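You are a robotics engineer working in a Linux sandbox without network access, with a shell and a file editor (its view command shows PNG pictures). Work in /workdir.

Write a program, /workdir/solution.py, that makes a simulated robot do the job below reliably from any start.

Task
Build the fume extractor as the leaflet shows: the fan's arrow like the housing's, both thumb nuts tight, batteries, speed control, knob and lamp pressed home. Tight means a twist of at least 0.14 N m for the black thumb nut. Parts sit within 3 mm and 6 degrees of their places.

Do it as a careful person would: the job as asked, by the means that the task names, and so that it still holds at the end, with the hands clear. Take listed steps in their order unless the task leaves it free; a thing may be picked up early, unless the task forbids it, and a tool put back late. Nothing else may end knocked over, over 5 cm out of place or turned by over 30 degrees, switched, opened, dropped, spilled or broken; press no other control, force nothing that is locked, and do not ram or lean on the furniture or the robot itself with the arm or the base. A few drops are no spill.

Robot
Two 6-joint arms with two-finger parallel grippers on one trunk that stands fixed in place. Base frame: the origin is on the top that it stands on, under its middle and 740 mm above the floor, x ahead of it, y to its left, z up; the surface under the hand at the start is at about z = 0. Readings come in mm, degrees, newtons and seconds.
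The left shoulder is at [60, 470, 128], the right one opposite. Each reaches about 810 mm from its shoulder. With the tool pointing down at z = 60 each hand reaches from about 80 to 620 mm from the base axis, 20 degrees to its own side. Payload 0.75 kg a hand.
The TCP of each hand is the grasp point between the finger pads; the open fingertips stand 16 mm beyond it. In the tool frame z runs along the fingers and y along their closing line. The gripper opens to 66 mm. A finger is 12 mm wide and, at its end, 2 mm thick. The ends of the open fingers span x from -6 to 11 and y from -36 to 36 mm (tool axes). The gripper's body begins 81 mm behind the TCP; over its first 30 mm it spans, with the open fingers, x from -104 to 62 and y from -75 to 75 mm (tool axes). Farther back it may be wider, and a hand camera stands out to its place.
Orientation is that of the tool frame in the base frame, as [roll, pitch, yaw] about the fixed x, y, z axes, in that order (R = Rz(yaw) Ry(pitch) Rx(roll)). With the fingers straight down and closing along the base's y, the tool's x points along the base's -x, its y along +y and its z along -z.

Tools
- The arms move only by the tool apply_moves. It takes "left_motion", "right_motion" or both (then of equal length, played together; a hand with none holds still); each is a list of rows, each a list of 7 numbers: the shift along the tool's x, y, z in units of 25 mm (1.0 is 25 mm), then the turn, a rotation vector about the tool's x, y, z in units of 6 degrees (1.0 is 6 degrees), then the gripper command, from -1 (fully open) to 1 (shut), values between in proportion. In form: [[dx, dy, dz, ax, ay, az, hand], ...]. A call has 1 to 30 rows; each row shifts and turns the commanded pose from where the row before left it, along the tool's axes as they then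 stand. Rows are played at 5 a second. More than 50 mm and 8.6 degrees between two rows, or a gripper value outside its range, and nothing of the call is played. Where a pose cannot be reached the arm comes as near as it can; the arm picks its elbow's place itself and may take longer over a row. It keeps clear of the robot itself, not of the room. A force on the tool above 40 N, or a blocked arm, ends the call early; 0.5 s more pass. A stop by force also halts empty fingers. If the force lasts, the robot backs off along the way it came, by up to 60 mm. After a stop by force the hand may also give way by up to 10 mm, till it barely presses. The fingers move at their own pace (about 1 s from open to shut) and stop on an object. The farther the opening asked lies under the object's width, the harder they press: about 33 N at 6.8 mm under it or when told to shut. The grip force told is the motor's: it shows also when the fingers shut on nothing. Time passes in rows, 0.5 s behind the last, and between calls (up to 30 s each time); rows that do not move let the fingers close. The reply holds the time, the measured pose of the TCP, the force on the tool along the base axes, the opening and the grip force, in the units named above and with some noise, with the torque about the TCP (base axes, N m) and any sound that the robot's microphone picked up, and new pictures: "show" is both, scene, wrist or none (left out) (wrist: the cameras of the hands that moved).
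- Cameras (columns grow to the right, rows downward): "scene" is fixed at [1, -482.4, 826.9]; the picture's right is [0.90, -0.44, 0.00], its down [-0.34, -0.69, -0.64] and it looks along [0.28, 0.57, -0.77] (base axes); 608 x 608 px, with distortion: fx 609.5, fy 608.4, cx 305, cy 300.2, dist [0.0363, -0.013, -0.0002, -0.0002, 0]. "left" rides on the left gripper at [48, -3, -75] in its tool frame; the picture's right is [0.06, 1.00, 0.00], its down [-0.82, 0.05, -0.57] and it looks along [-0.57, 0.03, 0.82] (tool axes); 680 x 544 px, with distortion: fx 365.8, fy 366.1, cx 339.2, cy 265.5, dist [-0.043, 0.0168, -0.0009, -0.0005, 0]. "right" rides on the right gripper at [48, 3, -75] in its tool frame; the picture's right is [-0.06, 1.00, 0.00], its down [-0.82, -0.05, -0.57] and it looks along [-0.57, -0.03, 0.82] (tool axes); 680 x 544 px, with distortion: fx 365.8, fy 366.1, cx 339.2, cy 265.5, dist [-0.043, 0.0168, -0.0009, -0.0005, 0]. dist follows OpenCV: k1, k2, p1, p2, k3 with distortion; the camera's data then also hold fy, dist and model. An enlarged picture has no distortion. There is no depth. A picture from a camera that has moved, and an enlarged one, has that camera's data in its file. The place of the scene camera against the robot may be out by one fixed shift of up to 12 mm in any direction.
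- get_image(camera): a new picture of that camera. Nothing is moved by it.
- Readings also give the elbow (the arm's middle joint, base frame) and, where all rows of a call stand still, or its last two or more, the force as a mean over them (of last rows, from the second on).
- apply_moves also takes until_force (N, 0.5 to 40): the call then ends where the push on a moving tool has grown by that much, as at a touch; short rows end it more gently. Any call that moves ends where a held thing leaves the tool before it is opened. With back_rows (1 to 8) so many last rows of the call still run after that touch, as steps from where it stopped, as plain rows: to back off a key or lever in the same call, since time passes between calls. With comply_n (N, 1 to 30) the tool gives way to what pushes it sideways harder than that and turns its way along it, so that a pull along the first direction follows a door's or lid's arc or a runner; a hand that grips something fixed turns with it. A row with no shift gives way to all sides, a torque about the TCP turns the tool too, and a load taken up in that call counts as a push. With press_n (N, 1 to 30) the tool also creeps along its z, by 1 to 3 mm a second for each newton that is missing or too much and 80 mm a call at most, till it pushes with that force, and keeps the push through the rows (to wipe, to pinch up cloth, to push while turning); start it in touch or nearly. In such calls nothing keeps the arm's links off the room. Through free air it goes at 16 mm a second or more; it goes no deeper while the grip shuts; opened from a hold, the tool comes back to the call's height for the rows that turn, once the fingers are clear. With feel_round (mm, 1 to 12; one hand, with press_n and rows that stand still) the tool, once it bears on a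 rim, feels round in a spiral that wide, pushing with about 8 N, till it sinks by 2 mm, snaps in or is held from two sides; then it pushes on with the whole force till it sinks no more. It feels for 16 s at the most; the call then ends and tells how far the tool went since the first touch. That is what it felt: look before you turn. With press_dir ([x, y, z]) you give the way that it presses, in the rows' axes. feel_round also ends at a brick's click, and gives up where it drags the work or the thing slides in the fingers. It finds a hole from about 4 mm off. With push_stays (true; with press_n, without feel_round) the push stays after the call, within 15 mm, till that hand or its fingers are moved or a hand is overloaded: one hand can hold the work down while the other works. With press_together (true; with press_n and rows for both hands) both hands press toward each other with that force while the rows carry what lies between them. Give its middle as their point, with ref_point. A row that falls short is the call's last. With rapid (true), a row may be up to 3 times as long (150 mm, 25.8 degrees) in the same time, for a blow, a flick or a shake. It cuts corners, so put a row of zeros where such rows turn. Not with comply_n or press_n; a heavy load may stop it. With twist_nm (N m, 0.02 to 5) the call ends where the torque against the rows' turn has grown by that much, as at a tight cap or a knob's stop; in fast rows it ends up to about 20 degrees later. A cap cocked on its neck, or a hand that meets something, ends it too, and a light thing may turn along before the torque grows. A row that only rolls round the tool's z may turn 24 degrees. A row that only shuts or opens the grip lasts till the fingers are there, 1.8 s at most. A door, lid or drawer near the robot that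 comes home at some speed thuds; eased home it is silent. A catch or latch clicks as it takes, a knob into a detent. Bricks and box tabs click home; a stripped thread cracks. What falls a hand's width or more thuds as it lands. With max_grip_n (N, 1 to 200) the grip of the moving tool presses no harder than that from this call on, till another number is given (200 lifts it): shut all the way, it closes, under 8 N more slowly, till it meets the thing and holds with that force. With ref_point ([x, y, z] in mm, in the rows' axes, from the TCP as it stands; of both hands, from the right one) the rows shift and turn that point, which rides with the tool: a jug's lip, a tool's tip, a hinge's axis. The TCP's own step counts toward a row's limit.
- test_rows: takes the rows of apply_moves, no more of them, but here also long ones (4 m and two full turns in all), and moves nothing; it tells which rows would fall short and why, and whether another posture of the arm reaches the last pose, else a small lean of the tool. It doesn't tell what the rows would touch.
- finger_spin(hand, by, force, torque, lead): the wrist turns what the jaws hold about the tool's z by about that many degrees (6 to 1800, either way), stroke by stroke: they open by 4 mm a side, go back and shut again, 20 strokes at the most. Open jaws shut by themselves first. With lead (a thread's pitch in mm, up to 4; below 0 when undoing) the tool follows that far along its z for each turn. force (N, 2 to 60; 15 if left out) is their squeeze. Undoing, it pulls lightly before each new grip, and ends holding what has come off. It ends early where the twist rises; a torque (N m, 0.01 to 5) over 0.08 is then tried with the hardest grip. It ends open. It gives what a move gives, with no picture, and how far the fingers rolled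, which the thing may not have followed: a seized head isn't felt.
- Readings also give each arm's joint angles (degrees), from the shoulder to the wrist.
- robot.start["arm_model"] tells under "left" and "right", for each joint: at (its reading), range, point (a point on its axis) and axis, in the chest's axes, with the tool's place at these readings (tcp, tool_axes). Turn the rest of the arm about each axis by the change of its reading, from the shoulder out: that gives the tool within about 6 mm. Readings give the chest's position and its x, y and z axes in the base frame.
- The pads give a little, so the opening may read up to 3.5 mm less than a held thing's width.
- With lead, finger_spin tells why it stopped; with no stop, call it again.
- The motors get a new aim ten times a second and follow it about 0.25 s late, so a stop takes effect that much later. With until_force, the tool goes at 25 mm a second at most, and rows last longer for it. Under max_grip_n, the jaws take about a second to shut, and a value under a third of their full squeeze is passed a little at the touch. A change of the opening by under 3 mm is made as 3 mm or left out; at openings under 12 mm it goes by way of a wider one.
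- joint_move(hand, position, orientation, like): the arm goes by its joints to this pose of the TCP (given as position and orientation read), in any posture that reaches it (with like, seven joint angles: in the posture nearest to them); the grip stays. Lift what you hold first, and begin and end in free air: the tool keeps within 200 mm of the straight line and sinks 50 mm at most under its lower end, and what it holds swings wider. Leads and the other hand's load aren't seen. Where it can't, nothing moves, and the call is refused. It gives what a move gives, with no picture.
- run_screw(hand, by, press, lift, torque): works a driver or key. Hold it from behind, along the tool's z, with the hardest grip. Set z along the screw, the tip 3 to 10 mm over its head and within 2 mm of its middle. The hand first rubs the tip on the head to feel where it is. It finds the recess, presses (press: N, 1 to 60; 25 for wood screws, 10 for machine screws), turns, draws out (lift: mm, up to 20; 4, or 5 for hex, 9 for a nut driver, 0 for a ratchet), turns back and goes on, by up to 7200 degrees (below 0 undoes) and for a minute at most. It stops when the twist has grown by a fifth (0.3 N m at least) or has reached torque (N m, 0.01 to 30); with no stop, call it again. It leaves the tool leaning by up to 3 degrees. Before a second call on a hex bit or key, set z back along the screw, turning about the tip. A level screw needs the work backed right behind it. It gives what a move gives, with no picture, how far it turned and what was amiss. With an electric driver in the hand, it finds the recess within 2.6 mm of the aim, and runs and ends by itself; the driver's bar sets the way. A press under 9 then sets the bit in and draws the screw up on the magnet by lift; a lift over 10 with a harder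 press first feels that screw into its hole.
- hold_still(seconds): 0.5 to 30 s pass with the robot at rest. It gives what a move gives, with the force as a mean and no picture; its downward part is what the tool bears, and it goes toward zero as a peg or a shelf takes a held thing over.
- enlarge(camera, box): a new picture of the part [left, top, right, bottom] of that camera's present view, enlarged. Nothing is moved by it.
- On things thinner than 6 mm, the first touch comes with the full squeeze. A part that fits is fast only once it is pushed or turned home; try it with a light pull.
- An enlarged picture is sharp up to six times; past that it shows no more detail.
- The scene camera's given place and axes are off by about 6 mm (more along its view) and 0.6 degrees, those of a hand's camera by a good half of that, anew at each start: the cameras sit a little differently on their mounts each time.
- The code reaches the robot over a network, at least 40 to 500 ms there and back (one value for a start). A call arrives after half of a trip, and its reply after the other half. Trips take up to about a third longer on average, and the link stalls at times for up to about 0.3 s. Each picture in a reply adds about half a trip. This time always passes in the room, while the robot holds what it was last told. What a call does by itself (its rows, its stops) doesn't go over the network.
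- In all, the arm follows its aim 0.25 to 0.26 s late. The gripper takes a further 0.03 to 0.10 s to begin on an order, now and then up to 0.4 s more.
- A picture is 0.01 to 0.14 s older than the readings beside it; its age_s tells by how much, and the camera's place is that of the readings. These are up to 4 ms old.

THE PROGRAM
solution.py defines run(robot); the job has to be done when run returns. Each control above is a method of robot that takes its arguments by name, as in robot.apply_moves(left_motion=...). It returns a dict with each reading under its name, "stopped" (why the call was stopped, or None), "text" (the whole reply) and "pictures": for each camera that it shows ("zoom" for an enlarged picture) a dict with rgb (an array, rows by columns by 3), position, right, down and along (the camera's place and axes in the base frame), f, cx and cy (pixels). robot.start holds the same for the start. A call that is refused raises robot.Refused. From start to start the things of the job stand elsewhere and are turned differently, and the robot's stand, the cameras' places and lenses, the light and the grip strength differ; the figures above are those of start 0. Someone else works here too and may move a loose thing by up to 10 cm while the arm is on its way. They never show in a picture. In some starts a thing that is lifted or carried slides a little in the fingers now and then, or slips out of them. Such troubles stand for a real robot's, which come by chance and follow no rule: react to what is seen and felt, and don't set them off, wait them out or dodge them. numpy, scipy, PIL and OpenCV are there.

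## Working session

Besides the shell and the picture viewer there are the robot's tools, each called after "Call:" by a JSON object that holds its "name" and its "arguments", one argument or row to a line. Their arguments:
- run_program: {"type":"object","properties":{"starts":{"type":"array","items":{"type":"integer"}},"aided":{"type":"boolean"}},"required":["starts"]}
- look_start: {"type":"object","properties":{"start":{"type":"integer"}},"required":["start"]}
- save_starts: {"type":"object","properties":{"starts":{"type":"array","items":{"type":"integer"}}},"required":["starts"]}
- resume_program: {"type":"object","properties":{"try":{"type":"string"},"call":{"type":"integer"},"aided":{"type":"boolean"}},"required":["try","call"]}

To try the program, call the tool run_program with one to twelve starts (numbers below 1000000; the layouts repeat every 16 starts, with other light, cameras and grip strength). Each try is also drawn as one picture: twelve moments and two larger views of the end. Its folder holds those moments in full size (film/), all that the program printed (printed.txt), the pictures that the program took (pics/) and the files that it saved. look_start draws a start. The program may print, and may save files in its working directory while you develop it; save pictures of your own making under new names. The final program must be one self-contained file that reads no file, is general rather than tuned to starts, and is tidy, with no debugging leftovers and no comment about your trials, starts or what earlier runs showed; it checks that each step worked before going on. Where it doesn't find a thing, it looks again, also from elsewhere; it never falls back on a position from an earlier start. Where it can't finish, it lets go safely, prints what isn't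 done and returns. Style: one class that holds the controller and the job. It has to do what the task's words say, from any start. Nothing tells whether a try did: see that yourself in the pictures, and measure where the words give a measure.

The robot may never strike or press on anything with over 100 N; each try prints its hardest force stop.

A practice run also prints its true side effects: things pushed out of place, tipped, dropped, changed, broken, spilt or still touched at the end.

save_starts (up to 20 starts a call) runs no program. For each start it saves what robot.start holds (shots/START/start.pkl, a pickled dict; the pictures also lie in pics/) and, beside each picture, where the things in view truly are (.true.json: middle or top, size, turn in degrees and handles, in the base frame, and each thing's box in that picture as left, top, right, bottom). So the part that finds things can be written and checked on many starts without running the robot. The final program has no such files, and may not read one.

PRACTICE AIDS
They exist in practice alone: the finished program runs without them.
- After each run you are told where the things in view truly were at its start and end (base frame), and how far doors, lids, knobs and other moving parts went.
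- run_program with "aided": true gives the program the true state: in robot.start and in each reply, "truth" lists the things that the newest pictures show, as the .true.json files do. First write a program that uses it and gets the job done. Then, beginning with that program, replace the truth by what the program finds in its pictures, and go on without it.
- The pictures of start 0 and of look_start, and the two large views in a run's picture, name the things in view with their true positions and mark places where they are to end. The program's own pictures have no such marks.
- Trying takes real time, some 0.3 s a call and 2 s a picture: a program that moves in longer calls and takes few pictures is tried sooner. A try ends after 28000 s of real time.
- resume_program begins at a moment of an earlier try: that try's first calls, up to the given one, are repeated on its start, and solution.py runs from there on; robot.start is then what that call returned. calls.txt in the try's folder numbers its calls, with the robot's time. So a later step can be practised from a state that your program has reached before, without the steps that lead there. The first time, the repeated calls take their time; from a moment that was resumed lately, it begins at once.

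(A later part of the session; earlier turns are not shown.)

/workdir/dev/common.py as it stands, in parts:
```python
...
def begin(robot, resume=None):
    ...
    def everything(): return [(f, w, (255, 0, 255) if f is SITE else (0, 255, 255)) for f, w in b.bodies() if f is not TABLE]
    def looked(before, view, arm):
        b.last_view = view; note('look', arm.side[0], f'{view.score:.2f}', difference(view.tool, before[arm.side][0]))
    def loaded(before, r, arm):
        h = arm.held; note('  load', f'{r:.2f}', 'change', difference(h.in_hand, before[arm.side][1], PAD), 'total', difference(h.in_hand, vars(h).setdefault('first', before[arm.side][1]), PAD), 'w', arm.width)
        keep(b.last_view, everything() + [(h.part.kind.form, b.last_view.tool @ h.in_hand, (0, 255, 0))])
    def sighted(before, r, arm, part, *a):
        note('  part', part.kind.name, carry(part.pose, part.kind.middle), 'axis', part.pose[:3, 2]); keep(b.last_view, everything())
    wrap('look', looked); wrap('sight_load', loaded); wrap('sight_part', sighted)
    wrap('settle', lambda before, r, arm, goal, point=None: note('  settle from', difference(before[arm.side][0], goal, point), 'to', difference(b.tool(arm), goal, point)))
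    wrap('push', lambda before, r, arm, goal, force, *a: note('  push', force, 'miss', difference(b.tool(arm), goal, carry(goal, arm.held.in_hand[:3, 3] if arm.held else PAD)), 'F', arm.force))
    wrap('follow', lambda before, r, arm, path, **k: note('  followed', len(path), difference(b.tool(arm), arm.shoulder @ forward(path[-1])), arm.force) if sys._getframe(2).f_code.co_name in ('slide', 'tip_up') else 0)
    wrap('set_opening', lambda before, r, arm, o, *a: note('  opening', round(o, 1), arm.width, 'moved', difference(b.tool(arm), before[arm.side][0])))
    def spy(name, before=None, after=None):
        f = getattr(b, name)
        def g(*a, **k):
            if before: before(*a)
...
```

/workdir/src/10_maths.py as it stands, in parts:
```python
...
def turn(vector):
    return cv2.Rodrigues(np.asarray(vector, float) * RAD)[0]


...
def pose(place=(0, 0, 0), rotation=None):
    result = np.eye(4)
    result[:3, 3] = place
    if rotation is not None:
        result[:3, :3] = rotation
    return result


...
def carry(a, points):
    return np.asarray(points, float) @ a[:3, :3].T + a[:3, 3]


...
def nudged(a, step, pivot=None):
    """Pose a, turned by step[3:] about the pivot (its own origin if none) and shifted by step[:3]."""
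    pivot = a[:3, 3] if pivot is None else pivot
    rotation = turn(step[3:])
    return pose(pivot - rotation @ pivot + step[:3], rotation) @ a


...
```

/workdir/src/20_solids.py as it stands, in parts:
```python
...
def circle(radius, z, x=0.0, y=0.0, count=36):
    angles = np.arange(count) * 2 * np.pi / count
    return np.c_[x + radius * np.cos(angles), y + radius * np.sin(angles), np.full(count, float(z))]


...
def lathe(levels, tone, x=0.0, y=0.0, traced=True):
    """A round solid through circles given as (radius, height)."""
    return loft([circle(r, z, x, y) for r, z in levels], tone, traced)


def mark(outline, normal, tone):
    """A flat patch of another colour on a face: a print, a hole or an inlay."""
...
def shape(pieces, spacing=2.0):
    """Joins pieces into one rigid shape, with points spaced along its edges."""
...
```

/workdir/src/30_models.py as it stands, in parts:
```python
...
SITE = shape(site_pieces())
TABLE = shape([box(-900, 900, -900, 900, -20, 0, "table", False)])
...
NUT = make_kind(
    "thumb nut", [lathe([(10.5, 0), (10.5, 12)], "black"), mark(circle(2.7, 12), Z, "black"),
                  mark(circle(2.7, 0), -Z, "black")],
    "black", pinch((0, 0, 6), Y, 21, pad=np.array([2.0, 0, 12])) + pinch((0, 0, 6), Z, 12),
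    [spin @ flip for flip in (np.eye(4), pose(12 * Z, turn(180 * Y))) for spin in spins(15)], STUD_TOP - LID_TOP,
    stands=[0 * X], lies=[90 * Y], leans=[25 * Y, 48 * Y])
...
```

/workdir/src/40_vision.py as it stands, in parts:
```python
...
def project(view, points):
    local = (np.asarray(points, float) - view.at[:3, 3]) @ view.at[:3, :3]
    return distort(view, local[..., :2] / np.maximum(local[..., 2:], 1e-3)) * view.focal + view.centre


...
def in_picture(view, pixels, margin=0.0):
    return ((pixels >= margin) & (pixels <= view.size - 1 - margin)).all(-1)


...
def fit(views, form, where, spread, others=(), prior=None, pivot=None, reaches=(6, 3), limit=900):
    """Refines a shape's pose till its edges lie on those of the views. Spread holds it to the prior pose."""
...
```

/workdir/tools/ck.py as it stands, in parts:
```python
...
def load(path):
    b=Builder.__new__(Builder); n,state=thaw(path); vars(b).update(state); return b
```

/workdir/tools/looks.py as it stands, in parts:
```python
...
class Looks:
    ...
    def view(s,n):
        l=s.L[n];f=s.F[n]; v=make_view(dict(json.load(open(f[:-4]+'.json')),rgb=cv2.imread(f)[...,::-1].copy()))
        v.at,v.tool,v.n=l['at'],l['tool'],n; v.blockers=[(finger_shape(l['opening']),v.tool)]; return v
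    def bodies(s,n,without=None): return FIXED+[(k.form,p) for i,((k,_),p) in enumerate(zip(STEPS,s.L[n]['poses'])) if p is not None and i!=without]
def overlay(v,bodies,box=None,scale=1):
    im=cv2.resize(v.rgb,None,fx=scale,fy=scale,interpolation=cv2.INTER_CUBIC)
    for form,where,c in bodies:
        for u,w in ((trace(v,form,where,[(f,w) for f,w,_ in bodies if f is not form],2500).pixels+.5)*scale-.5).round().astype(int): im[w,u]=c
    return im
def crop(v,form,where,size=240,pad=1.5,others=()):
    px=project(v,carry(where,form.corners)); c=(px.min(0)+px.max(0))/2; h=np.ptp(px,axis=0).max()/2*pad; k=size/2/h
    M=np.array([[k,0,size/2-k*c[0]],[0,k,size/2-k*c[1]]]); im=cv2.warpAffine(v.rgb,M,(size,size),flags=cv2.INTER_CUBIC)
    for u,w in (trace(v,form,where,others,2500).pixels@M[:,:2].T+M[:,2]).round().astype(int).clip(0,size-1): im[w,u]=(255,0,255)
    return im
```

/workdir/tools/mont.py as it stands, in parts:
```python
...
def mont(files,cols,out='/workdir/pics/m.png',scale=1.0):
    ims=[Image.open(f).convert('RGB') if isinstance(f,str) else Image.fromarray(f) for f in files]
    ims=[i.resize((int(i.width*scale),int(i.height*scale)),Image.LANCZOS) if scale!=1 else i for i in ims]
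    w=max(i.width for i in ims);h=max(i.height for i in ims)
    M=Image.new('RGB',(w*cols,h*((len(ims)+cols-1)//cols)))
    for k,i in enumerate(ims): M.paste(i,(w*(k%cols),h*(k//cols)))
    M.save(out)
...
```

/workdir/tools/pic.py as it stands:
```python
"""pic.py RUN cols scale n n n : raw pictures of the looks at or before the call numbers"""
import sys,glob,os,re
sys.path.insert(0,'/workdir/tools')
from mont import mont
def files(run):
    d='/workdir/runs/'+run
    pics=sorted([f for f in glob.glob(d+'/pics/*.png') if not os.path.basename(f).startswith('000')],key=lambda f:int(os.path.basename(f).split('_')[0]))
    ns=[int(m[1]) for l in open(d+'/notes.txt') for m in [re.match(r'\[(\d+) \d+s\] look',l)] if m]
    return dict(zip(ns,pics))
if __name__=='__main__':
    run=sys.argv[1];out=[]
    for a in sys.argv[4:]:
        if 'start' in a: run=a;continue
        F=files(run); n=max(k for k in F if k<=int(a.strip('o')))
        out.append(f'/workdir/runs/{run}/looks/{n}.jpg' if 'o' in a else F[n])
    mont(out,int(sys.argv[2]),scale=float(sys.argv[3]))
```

```bash
cd /workdir; ls runs/015_start3 | grep -v '^ck' | tr '\n' ' '; tail -c 1500 runs/015_start3/printed.txt; echo; grep -n "look" runs/015_start14/notes.txt | awk '{printf "%s%s:%s ", $1, $4, $5}' | sed 's/[0-9]*:\[//g' | cut -c1-2200
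```

```text
calls.txt film film.png log.pkl looks looks.pkl notes.txt pics printed.txt solution.py grille: the grille is not in its seat
thumb nut: the thumb nut is not on its stud
thumb nut: the thumb nut is not on its stud
thumb nut: the thumb nut is not in its seat
thumb nut: a place can't be looked at
FAILED 7 the thumb nut could not be fitted
thumb nut: the thumb nut is not on its stud
thumb nut: the thumb nut lies where it can't be grasped
thumb nut: the thumb nut lies where it can't be grasped
thumb nut: the thumb nut lies where it can't be grasped
FAILED 8 the thumb nut could not be fitted
battery: the battery does not go into its seat
battery: the battery does not go into its seat
battery: the battery jams on the way into its seat
lamp: the lamp is not where it was
knob: the knob does not go into its seat
The fume extractor is built.

5r:0.41 7r:0.49 9r:0.41 11r:0.84 13r:0.31 15r:0.45 17r:0.24 19r:0.70 21r:0.23 23r:0.27 27l:0.78 29l:0.75 31l:0.65 33l:0.77 35l:0.60 37l:0.72 39l:0.88 41l:0.85 43l:0.90 45l:0.91 47l:0.87 49l:0.78 52r:0.11 54r:0.49 56r:0.66 58r:0.23 61l:0.82 64l:0.89 67r:0.23 69r:0.39 72l:0.82 74l:0.76 76l:0.83 78l:0.84 80l:0.79 82l:0.85 84l:0.86 86l:0.78 88l:0.79 90l:0.86 92l:0.82 94l:0.71 98l:0.00 101l:0.84 103l:0.76 107r:0.35 109r:0.64 111r:0.28 113r:0.51 115r:0.33 118l:0.85 120l:0.85 122l:0.85 124l:0.78 126l:0.84 128l:0.83 130l:0.89 133l:0.80 135l:0.88 142l:0.90 144l:0.90 160l:0.78 162l:0.81 164l:0.81 166l:0.78 174l:0.82 176l:0.86 185l:0.85 187l:0.79 189l:0.77 196l:0.85 198l:0.86 213l:0.82 215l:0.76 217l:0.76 226l:0.75 228l:0.77 243l:0.78 245l:0.76 247l:0.76 254l:0.82 256l:0.81 271l:0.82 273l:0.81 275l:0.78 281l:0.81 283l:0.79 299l:0.78 302l:0.76 304l:0.74 310l:0.83 312l:0.81 325l:0.83 327l:0.00 329l:0.00 335r:0.62 337r:0.78 341l:0.69 343l:0.96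 348l:0.85 355l:0.86 357l:0.69 359l:0.64 369l:0.84 371l:0.82 377l:0.89 380l:0.87 384l:0.87 520l:0.86 522l:0.84 524l:0.71 527l:0.87 539l:0.75 541l:0.84 543l:0.77 545l:0.82 547l:0.84 547in:examine 550r:0.47 552r:0.44 562r:0.00 569r:0.02 569in:examine 589r:0.47 591r:0.58 599r:0.65 606r:0.61 608r:0.00 610r:0.55 613l:0.72 615l:0.85 617l:0.93 619l:0.66 621l:0.64 627l:0.73 629l:0.63 638l:0.65 652l:0.74 654l:0.80 657l:0.73 664l:0.78 666l:0.77 669r:0.67 674r:0.66 676r:0.70 679r:0.66 681r:0.60 695r:0.70 703r:0.70 707l:0.77 709l:0.78 715l:0.65 717l:0.66 732l:0.64 734l:0.66 736l:0.64 743l:0.72 745l:0.74 748r:0.46 750r:0.43 760r:0.51 767r:0.84 769r:0.72 771r:0.37 774r:0.00 776r:0.00 781r:0.59 783r:0.75 785r:0.00 787r:0.78 789r:0.70 791r:0.00 793r:0.83 795r:0.71 797r:0.00 799r:0.00 804r:0.71 806r:0.68 815r:0.44 817r:0.46 822r:0.43 830r:0.44 834r:0.48 843r:0.66 852r:0.64 857r:0.58 863r:0.62 868r:0.57 879r:0.66 886r:0.73 888r:0.72 896r:0.51 898r:0.68 909r:0.74 911r:0.70 913r:0.64 921r:0.69 923r:0.70 926r:0.68 929r:0.81 931r:0.93 938r:0.30 940r:0.20 951r:0.26 953r:0.72 955r:0.72 957r:0.71 959r:0.62 965l:0.79 967l:0.73 
```

```bash
cd /workdir; cat > /tmp/a.py <<'E'
exec(open('/workdir/tools/looks.py').read())
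K=Looks('015_start14');ims=[]
for n in (613,776,785,799):
    n=max(k for k in K.L if k<=n); v=K.view(n); B=K.bodies(n)
    ims.append(overlay(v,[(f,w,(255,0,255) if f is SITE else (0,255,255)) for f,w in B if f is not TABLE])); print(n,K.L[n]['score'],K.L[n]['side'])
mont(ims,2)
E
python3 /tmp/a.py
```

```text
613 0.7155077965600783 left
776 0.0 right
785 0.0 right
799 0.0 right
```

View /workdir/pics/m.png

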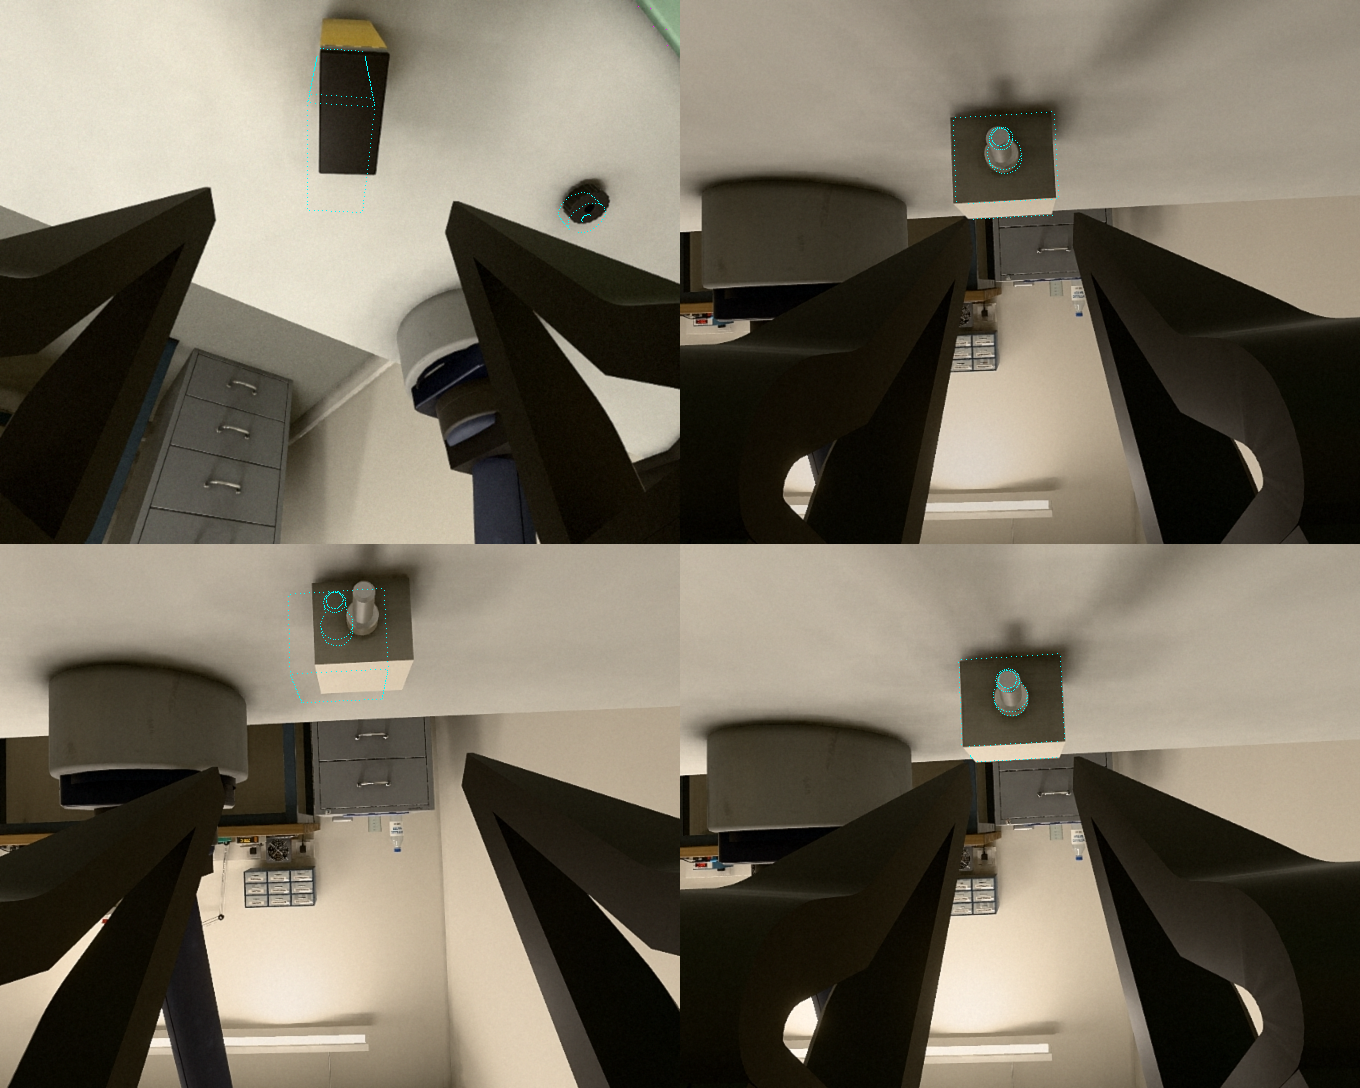

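```bash
cd /workdir; cat > /tmp/a.py <<'E'
exec(open('/workdir/tools/looks.py').read())
K=Looks('015_start14');ims=[]
for n in (5,7,9,11,13,15):
    v=K.view(n); B=K.bodies(n)
    ims.append(overlay(v,[(f,w,(255,0,255) if f is SITE else (0,255,255)) for f,w in B if f is not TABLE])); print(n,K.L[n]['score'],K.L[n]['side'])
mont(ims,3,scale=.75)
E
python3 /tmp/a.py; grep -m8 look runs/015_start14/notes.txt; for r in runs/015_start*; do echo -n "$r "; grep -m22 look $r/notes.txt | awk '{printf "%s%s ", $4, substr($5,2)}'; echo; done
```

```text
5 0.4091386216125618 right
7 0.48961365228450743 right
9 0.40646025332932245 right
11 0.8364275518006085 right
13 0.3063843317548975 right
15 0.45478549013662434 right
[5 8s] look r 0.41 [-12.46   8.71   0.45   3.88  -2.34   1.76]
[7 13s] look r 0.49 [ 2.47 12.4  -3.36 -1.    1.56  2.17]
[9 18s] look r 0.41 [ 1.23  1.68 -0.79 -0.04  1.06  0.02]
[11 24s] look r 0.84 [-2.03 12.73 -0.86 -2.38  0.6  -0.04]
[13 29s] look r 0.31 [-0.01  0.2   0.1   0.    0.   -0.  ]
[15 34s] look r 0.45 [-1.95  5.11 -3.13 -0.88  0.09 -0.07]
[17 38s] look r 0.24 [-0.   0.   0.1  0.   0.  -0. ]
[19 43s] look r 0.70 [-2.48  0.64  0.56 -0.05  0.12  0.27]
runs/015_start0 r.78 r.73 r.70 r.77 r.78 r.62 r.75 r.75 r.47 r.71 l.74 l.67 l.58 l.68 
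runs/015_start1 r.65 r.76 r.80 r.78 r.66 r.77 r.71 r.83 r.70 r.70 l.82 l.81 l.76 l.72 l.70 l.82 l.83 l.83 l.80 l.81 l.82 r.77 
runs/015_start10 r.49 r.70 r.76 r.84 r.63 r.80 r.70 r.83 r.76 r.78 l.64 l.78 l.62 l.73 l.74 l.69 l.69 l.75 l.85 l.81 l.74 l.65 
runs/015_start11 r.72 r.76 r.78 r.85 r.80 r.75 r.67 r.80 r.67 r.79 l.83 l.85 l.66 l.74 l.58 l.71 
runs/015_start13 r.70 r.75 r.68 r.83 r.58 r.73 r.83 r.70 r.41 r.80 l.80 l.82 l.77 l.73 l.61 l.68 
runs/015_start14 r.41 r.49 r.41 r.84 r.31 r.45 r.24 r.70 r.23 r.27 l.78 l.75 l.65 l.77 l.60 l.72 l.88 l.85 l.90 l.91 l.87 l.78 
runs/015_start15 r.76 r.75 r.64 r.77 r.78 r.78 r.68 r.74 r.84 r.75 l.63 l.76 l.55 l.77 l.56 l.43 l.83 l.86 
runs/015_start2 r.80 r.74 r.79 r.82 r.63 r.80 r.83 r.71 r.50 r.76 l.78 l.79 l.73 l.72 l.54 l.69 
runs/015_start3 r.75 r.76 r.73 r.82 r.65 r.79 r.81 r.69 r.50 r.75 l.79 l.82 l.76 l.77 l.60 l.70 r.79 r.82 r.86 r.87 r.85 l.80 
runs/015_start4 r.43 r.75 r.78 r.82 r.74 r.85 r.68 r.83 r.68 r.80 l.65 l.78 l.65 l.75 l.57 l.70 l.74 l.79 l.79 l.86 l.00 l.78 
runs/015_start6 r.75 r.77 r.83 r.88 r.64 r.83 r.69 r.84 r.76 r.57 l.83 l.74 l.68 l.77 l.59 l.85 l.83 
runs/015_start8 r.75 r.67 r.68 r.80 r.46 r.85 r.64 r.77 r.69 r.54 l.83 l.81 
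```

View /workdir/pics/m.png

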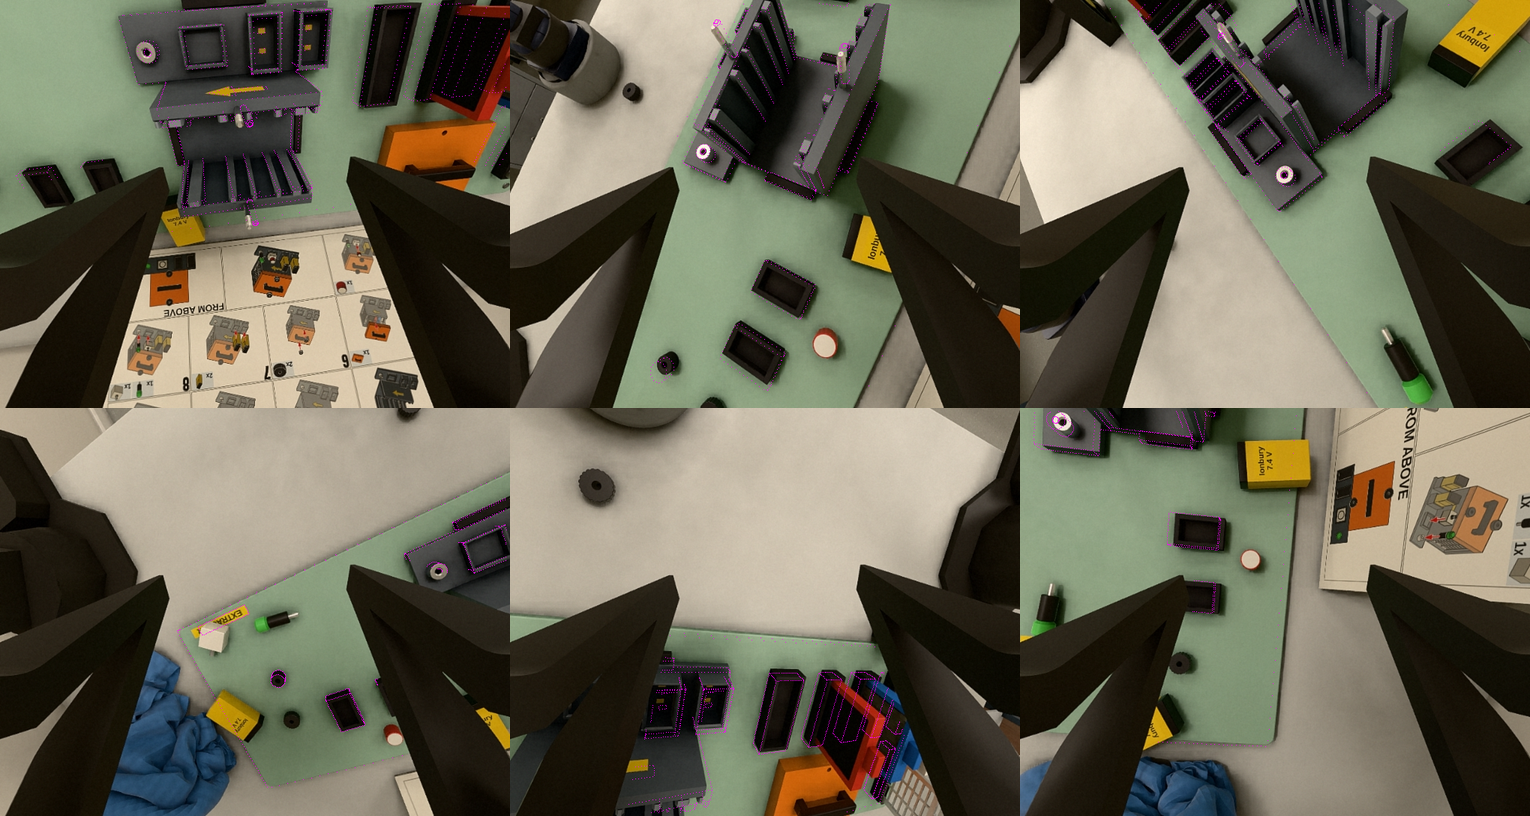

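```bash
cd /workdir; cat > /tmp/a.py <<'E'
exec(open('/workdir/tools/looks.py').read())
def nut(R=10.5,r=6.2,h=3,H=12): return shape([lathe([(r,0),(r,h)],"black"),lathe([(R,h),(R,H)],"black"),mark(circle(2.7,H),Z,"black"),mark(circle(2.7,0),-Z,"black")],1.0)
ims=[]
for run,ns in (('015_start4',None),('015_start3',None),('015_start14',None)):
    K=Looks(run);c=0
    for n,l in K.L.items():
        if l['held'] and l['held'][0] in (7,8) and c<2 : w=l['tool']@l['held'][1]; c+=1
        elif l['part'] in (7,8) and ('sight_part' in l['stack'] or 'gauge' in l['stack']) and l['poses'][l['part']] is not None:
            m=[k for k in K.L if k>n]; w=K.L[m[0]]['poses'][l['part']]; w=l['poses'][l['part']] if w is None else w
        else: continue
        v=K.view(n)
        px=project(v,carry(w,6*Z)); d=(carry(w,6*Z)-v.at[:3,3])@v.at[:3,2]; h=20*366/d; k=110/h
        if not in_picture(v,px,10): continue
        M=np.array([[k,0,110-k*px[0]],[0,k,110-k*px[1]]]); im=cv2.warpAffine(v.rgb,M,(220,220),flags=cv2.INTER_CUBIC)
        im=(255*(im/255.)**.55).astype(np.uint8); cv2.putText(im,f'{run[9:]}:{n}',(2,12),0,.45,(255,0,0),1); ims.append(im)
print(len(ims)); mont(ims[:35],7)
E
python3 /tmp/a.py
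```

```text
53
```

View /workdir/pics/m.png

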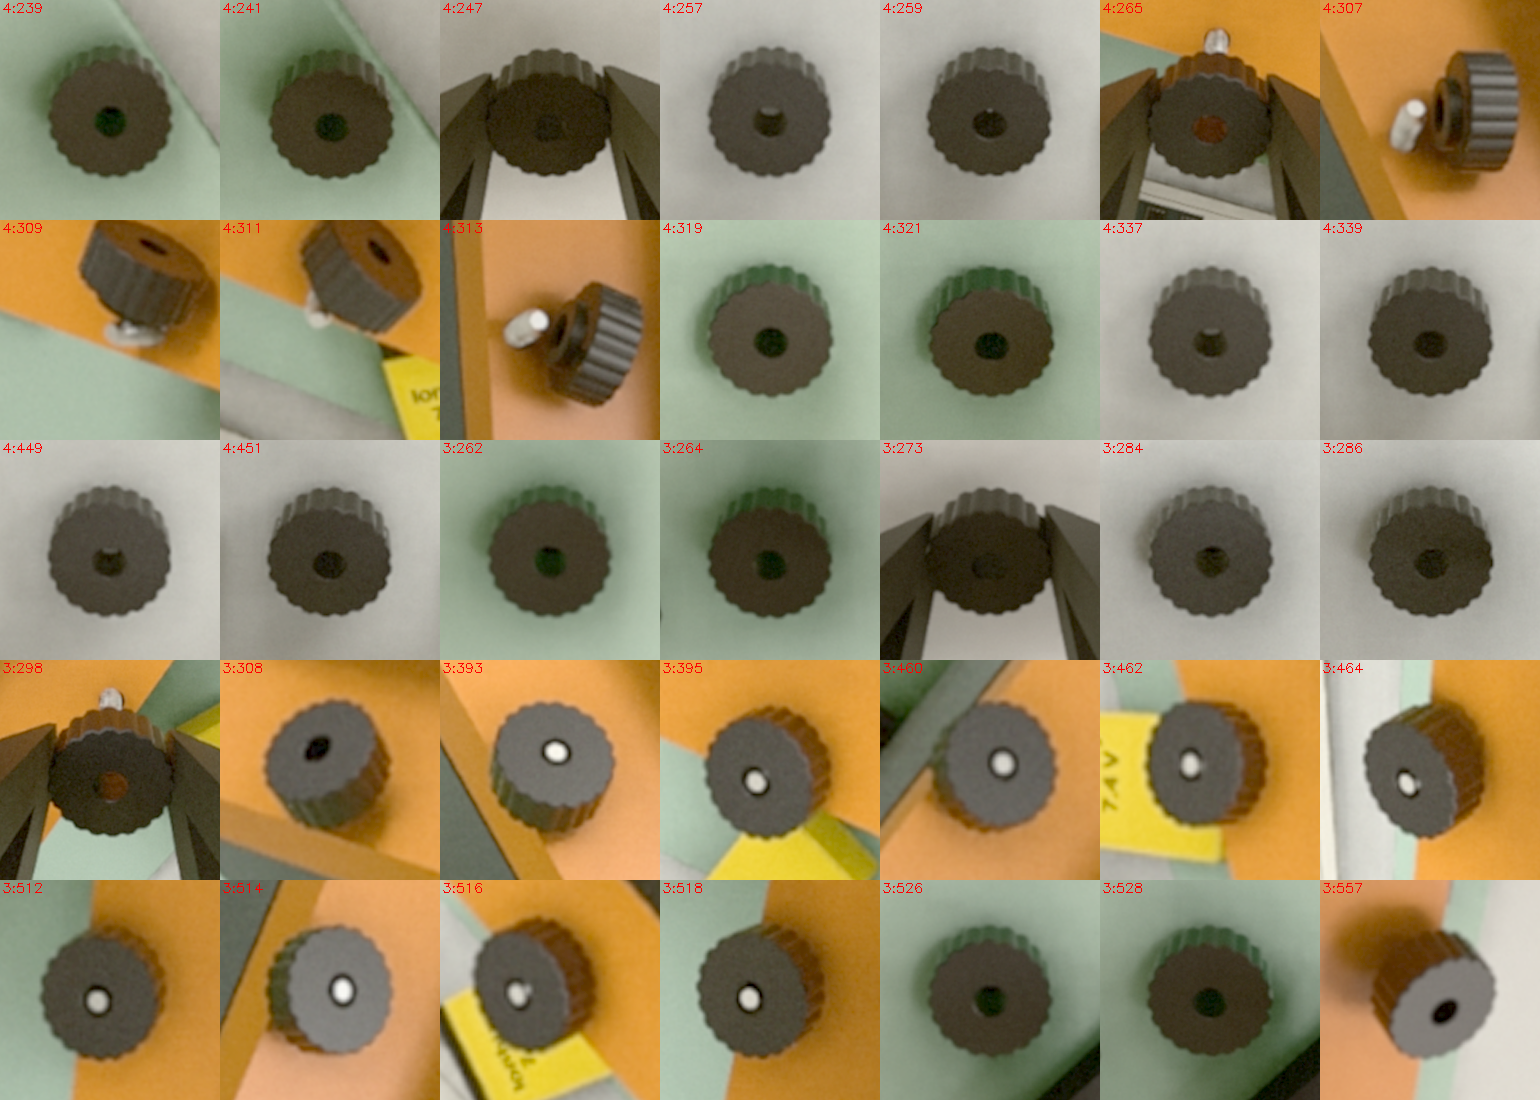

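```bash
cd /workdir; python3 - <<'E'
import json,glob
for s in (0,3,11,14):
    for f in glob.glob(f'shots/{s}/pics/*scene*.true.json'):
        d=json.load(open(f)); d=d if isinstance(d,list) else d.get('things',d)
        for t in d:
            if 'nut' in json.dumps(t): print(s,{k:v for k,v in t.items() if k!='box'})
E
cat > /tmp/a.py <<'E'
exec(open('/workdir/tools/looks.py').read())
def nut(R=10.5,r=6.2,h=3,H=12,b=2.7): return shape([lathe([(r,0),(r,h)],"black"),lathe([(R,h),(R,H)],"black"),mark(circle(b,H),Z,"black"),mark(circle(b,0),-Z,"black")],1.0)
K=Looks('015_start4');V=[K.view(n) for n in (307,309,311,313)]; O=[b for b in K.bodies(307,7)]
w0=K.L[309]['poses'][7]; print(carry(w0,6*Z),w0[:3,2])
best=None
for fl in (np.eye(4),pose(12*Z,turn(180*Y))):
  for a in range(-40,41,20):
   for dz in (0,):
    w=nudged(w0@fl,[0,0,0,0,0,a],carry(w0,6*Z))
    r=fit([V[0],V[3]],nut(),w,[5,5,5,20,20,20],O,reaches=(14,8,4,3))
    if best is None or r.score>best.score: best=r
print(best.score,carry(best.pose,6*Z),best.pose[:3,2])
K3=Looks('015_start3');V3=[K3.view(n) for n in (393,395,460,462,464,512,514,516,518)];O3=K3.bodies(393,7)
def ev(**k):
    f=nut(**k); a=fit([V[0],V[3]],f,best.pose,[5,5,5,20,20,20],O,reaches=(4,3))
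    b=[fit([v],f,pose((44.5,0,114)),[1,1,.3,.1,.1,.1],O3,reaches=(4,3)).score for v in V3]
    return round(a.score,2),round(np.mean(b),2)
base=dict(R=10.7,r=6.2,h=3,H=12,b=2.7)
for key,vals in dict(R=(10.3,10.5,10.7,10.9,11.1),r=(5.5,6,6.5,7),h=(2.5,3,3.5,4),H=(11.5,12,12.5),b=(2.5,2.8,3.1)).items(): print(key,[(v,ev(**{**base,key:v})) for v in vals])
mont([crop(v,nut(**base),best.pose,300,1.5,O) for v in (V[0],V[3])]+[crop(v,nut(**base),pose((44.5,0,114)),300,1.5,O3) for v in V3[:3]],5)
E
python3 /tmp/a.py | sed 's/np.float64//g'
```

```text
0 {'name': 'black thumb nut', 'centre': [292.0, -301.0, 14.0], 'size': [22.0, 21.0, 12.0], 'yaw': 22.0, 'tilt': 0, 'foot_top_z': [8.0, 20.0]}
0 {'name': 'black thumb nut', 'centre': [190.0, -22.0, 8.0], 'size': [22.0, 21.0, 12.0], 'yaw': 100.0, 'tilt': 22, 'foot_top_z': [-2.0, 18.0]}
3 {'name': 'black thumb nut', 'centre': [246.0, -164.0, 14.0], 'size': [22.0, 21.0, 12.0], 'yaw': 91.0, 'tilt': 0, 'foot_top_z': [8.0, 20.0]}
3 {'name': 'black thumb nut', 'centre': [379.0, -238.0, 14.0], 'size': [22.0, 21.0, 12.0], 'yaw': 142.0, 'tilt': 0, 'foot_top_z': [8.0, 20.0]}
11 {'name': 'black thumb nut', 'centre': [444.0, -242.0, 14.0], 'size': [22.0, 21.0, 12.0], 'yaw': -104.0, 'tilt': 0, 'foot_top_z': [8.0, 20.0]}
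11 {'name': 'black thumb nut', 'centre': [191.0, -186.0, 10.0], 'size': [22.0, 21.0, 12.0], 'yaw': -125.0, 'tilt': 47, 'foot_top_z': [-5.0, 25.0]}
14 {'name': 'black thumb nut', 'centre': [96.0, -9.0, 6.0], 'size': [22.0, 21.0, 12.0], 'yaw': -46.0, 'tilt': 0, 'foot_top_z': [0.0, 12.0]}
14 {'name': 'black thumb nut', 'centre': [372.0, -268.0, 14.0], 'size': [22.0, 21.0, 12.0], 'yaw': 111.0, 'tilt': 0, 'foot_top_z': [8.0, 20.0]}
[  44.92 -327.2    14.06] [-0. -0.  1.]
0.0 [  44.92 -327.2    14.06] [-0.  0.  1.]
R [(10.3, (0.0, (0.78))), (10.5, (0.0, (0.76))), (10.7, (0.0, (0.85))), (10.9, (0.0, (0.82))), (11.1, (0.0, (0.72)))]
r [(5.5, (0.0, (0.85))), (6, (0.0, (0.85))), (6.5, (0.0, (0.82))), (7, (0.0, (0.76)))]
h [(2.5, (0.0, (0.8))), (3, (0.0, (0.85))), (3.5, (0.0, (0.83))), (4, (0.0, (0.8)))]
H [(11.5, (0.0, (0.72))), (12, (0.0, (0.85))), (12.5, (0.0, (0.81)))]
b [(2.5, (0.0, (0.85))), (2.8, (0.0, (0.85))), (3.1, (0.0, (0.86)))]
```

View /workdir/pics/m.png

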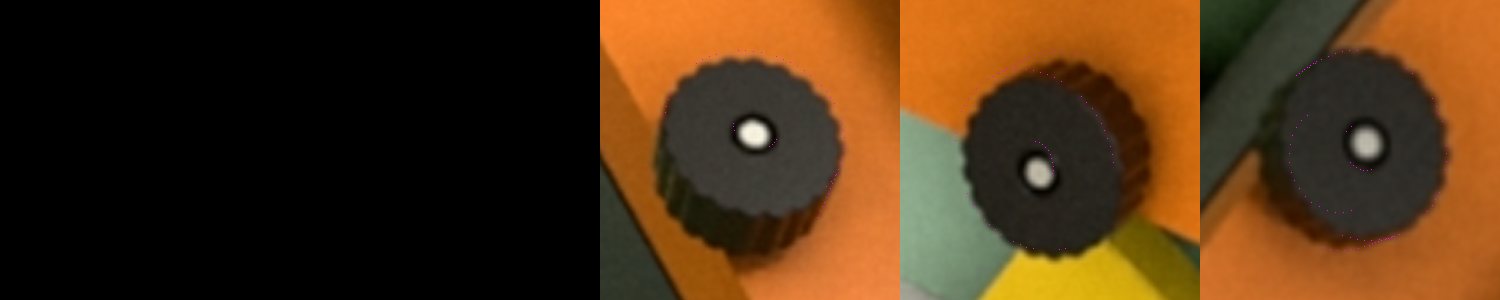

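```bash
cd /workdir; python3 - <<'E'
s=open('/tmp/a.py').read()
s=s.replace("O=[b for b in K.bodies(307,7)]","O=[b for b in K.bodies(307) if b[0] is not NUT.form]").replace("K.L[309]['poses'][7]","K.L[309]['poses'][8]").replace("O3=K3.bodies(393,7)","O3=[b for b in K3.bodies(393) if b[0] is not NUT.form]")
s=s.replace("w=nudged(w0@fl,[0,0,0,0,0,a],carry(w0,6*Z))","w=nudged(w0@fl,[0,0,0,0,0,a],carry(w0,6*Z))")
open('/tmp/a.py','w').write(s)
E
python3 /tmp/a.py | sed 's/np.float64//g'
```

```text
[ 43.47   2.54 128.83] [-0. -0.  1.]
0.3698723075785427 [ 39.72   4.13 122.11] [-0.14  0.16 -0.98]
R [(10.3, ((0.4), (0.68))), (10.5, ((0.4), (0.81))), (10.7, ((0.39), (0.84))), (10.9, ((0.39), (0.79))), (11.1, ((0.38), (0.66)))]
r [(5.5, ((0.39), (0.85))), (6, ((0.38), (0.84))), (6.5, ((0.4), (0.83))), (7, ((0.38), (0.81)))]
h [(2.5, ((0.38), (0.81))), (3, ((0.39), (0.84))), (3.5, ((0.41), (0.86))), (4, ((0.4), (0.84)))]
H [(11.5, ((0.41), (0.82))), (12, ((0.39), (0.84))), (12.5, ((0.4), (0.81)))]
b [(2.5, ((0.4), (0.83))), (2.8, ((0.4), (0.84))), (3.1, ((0.4), (0.85)))]
```

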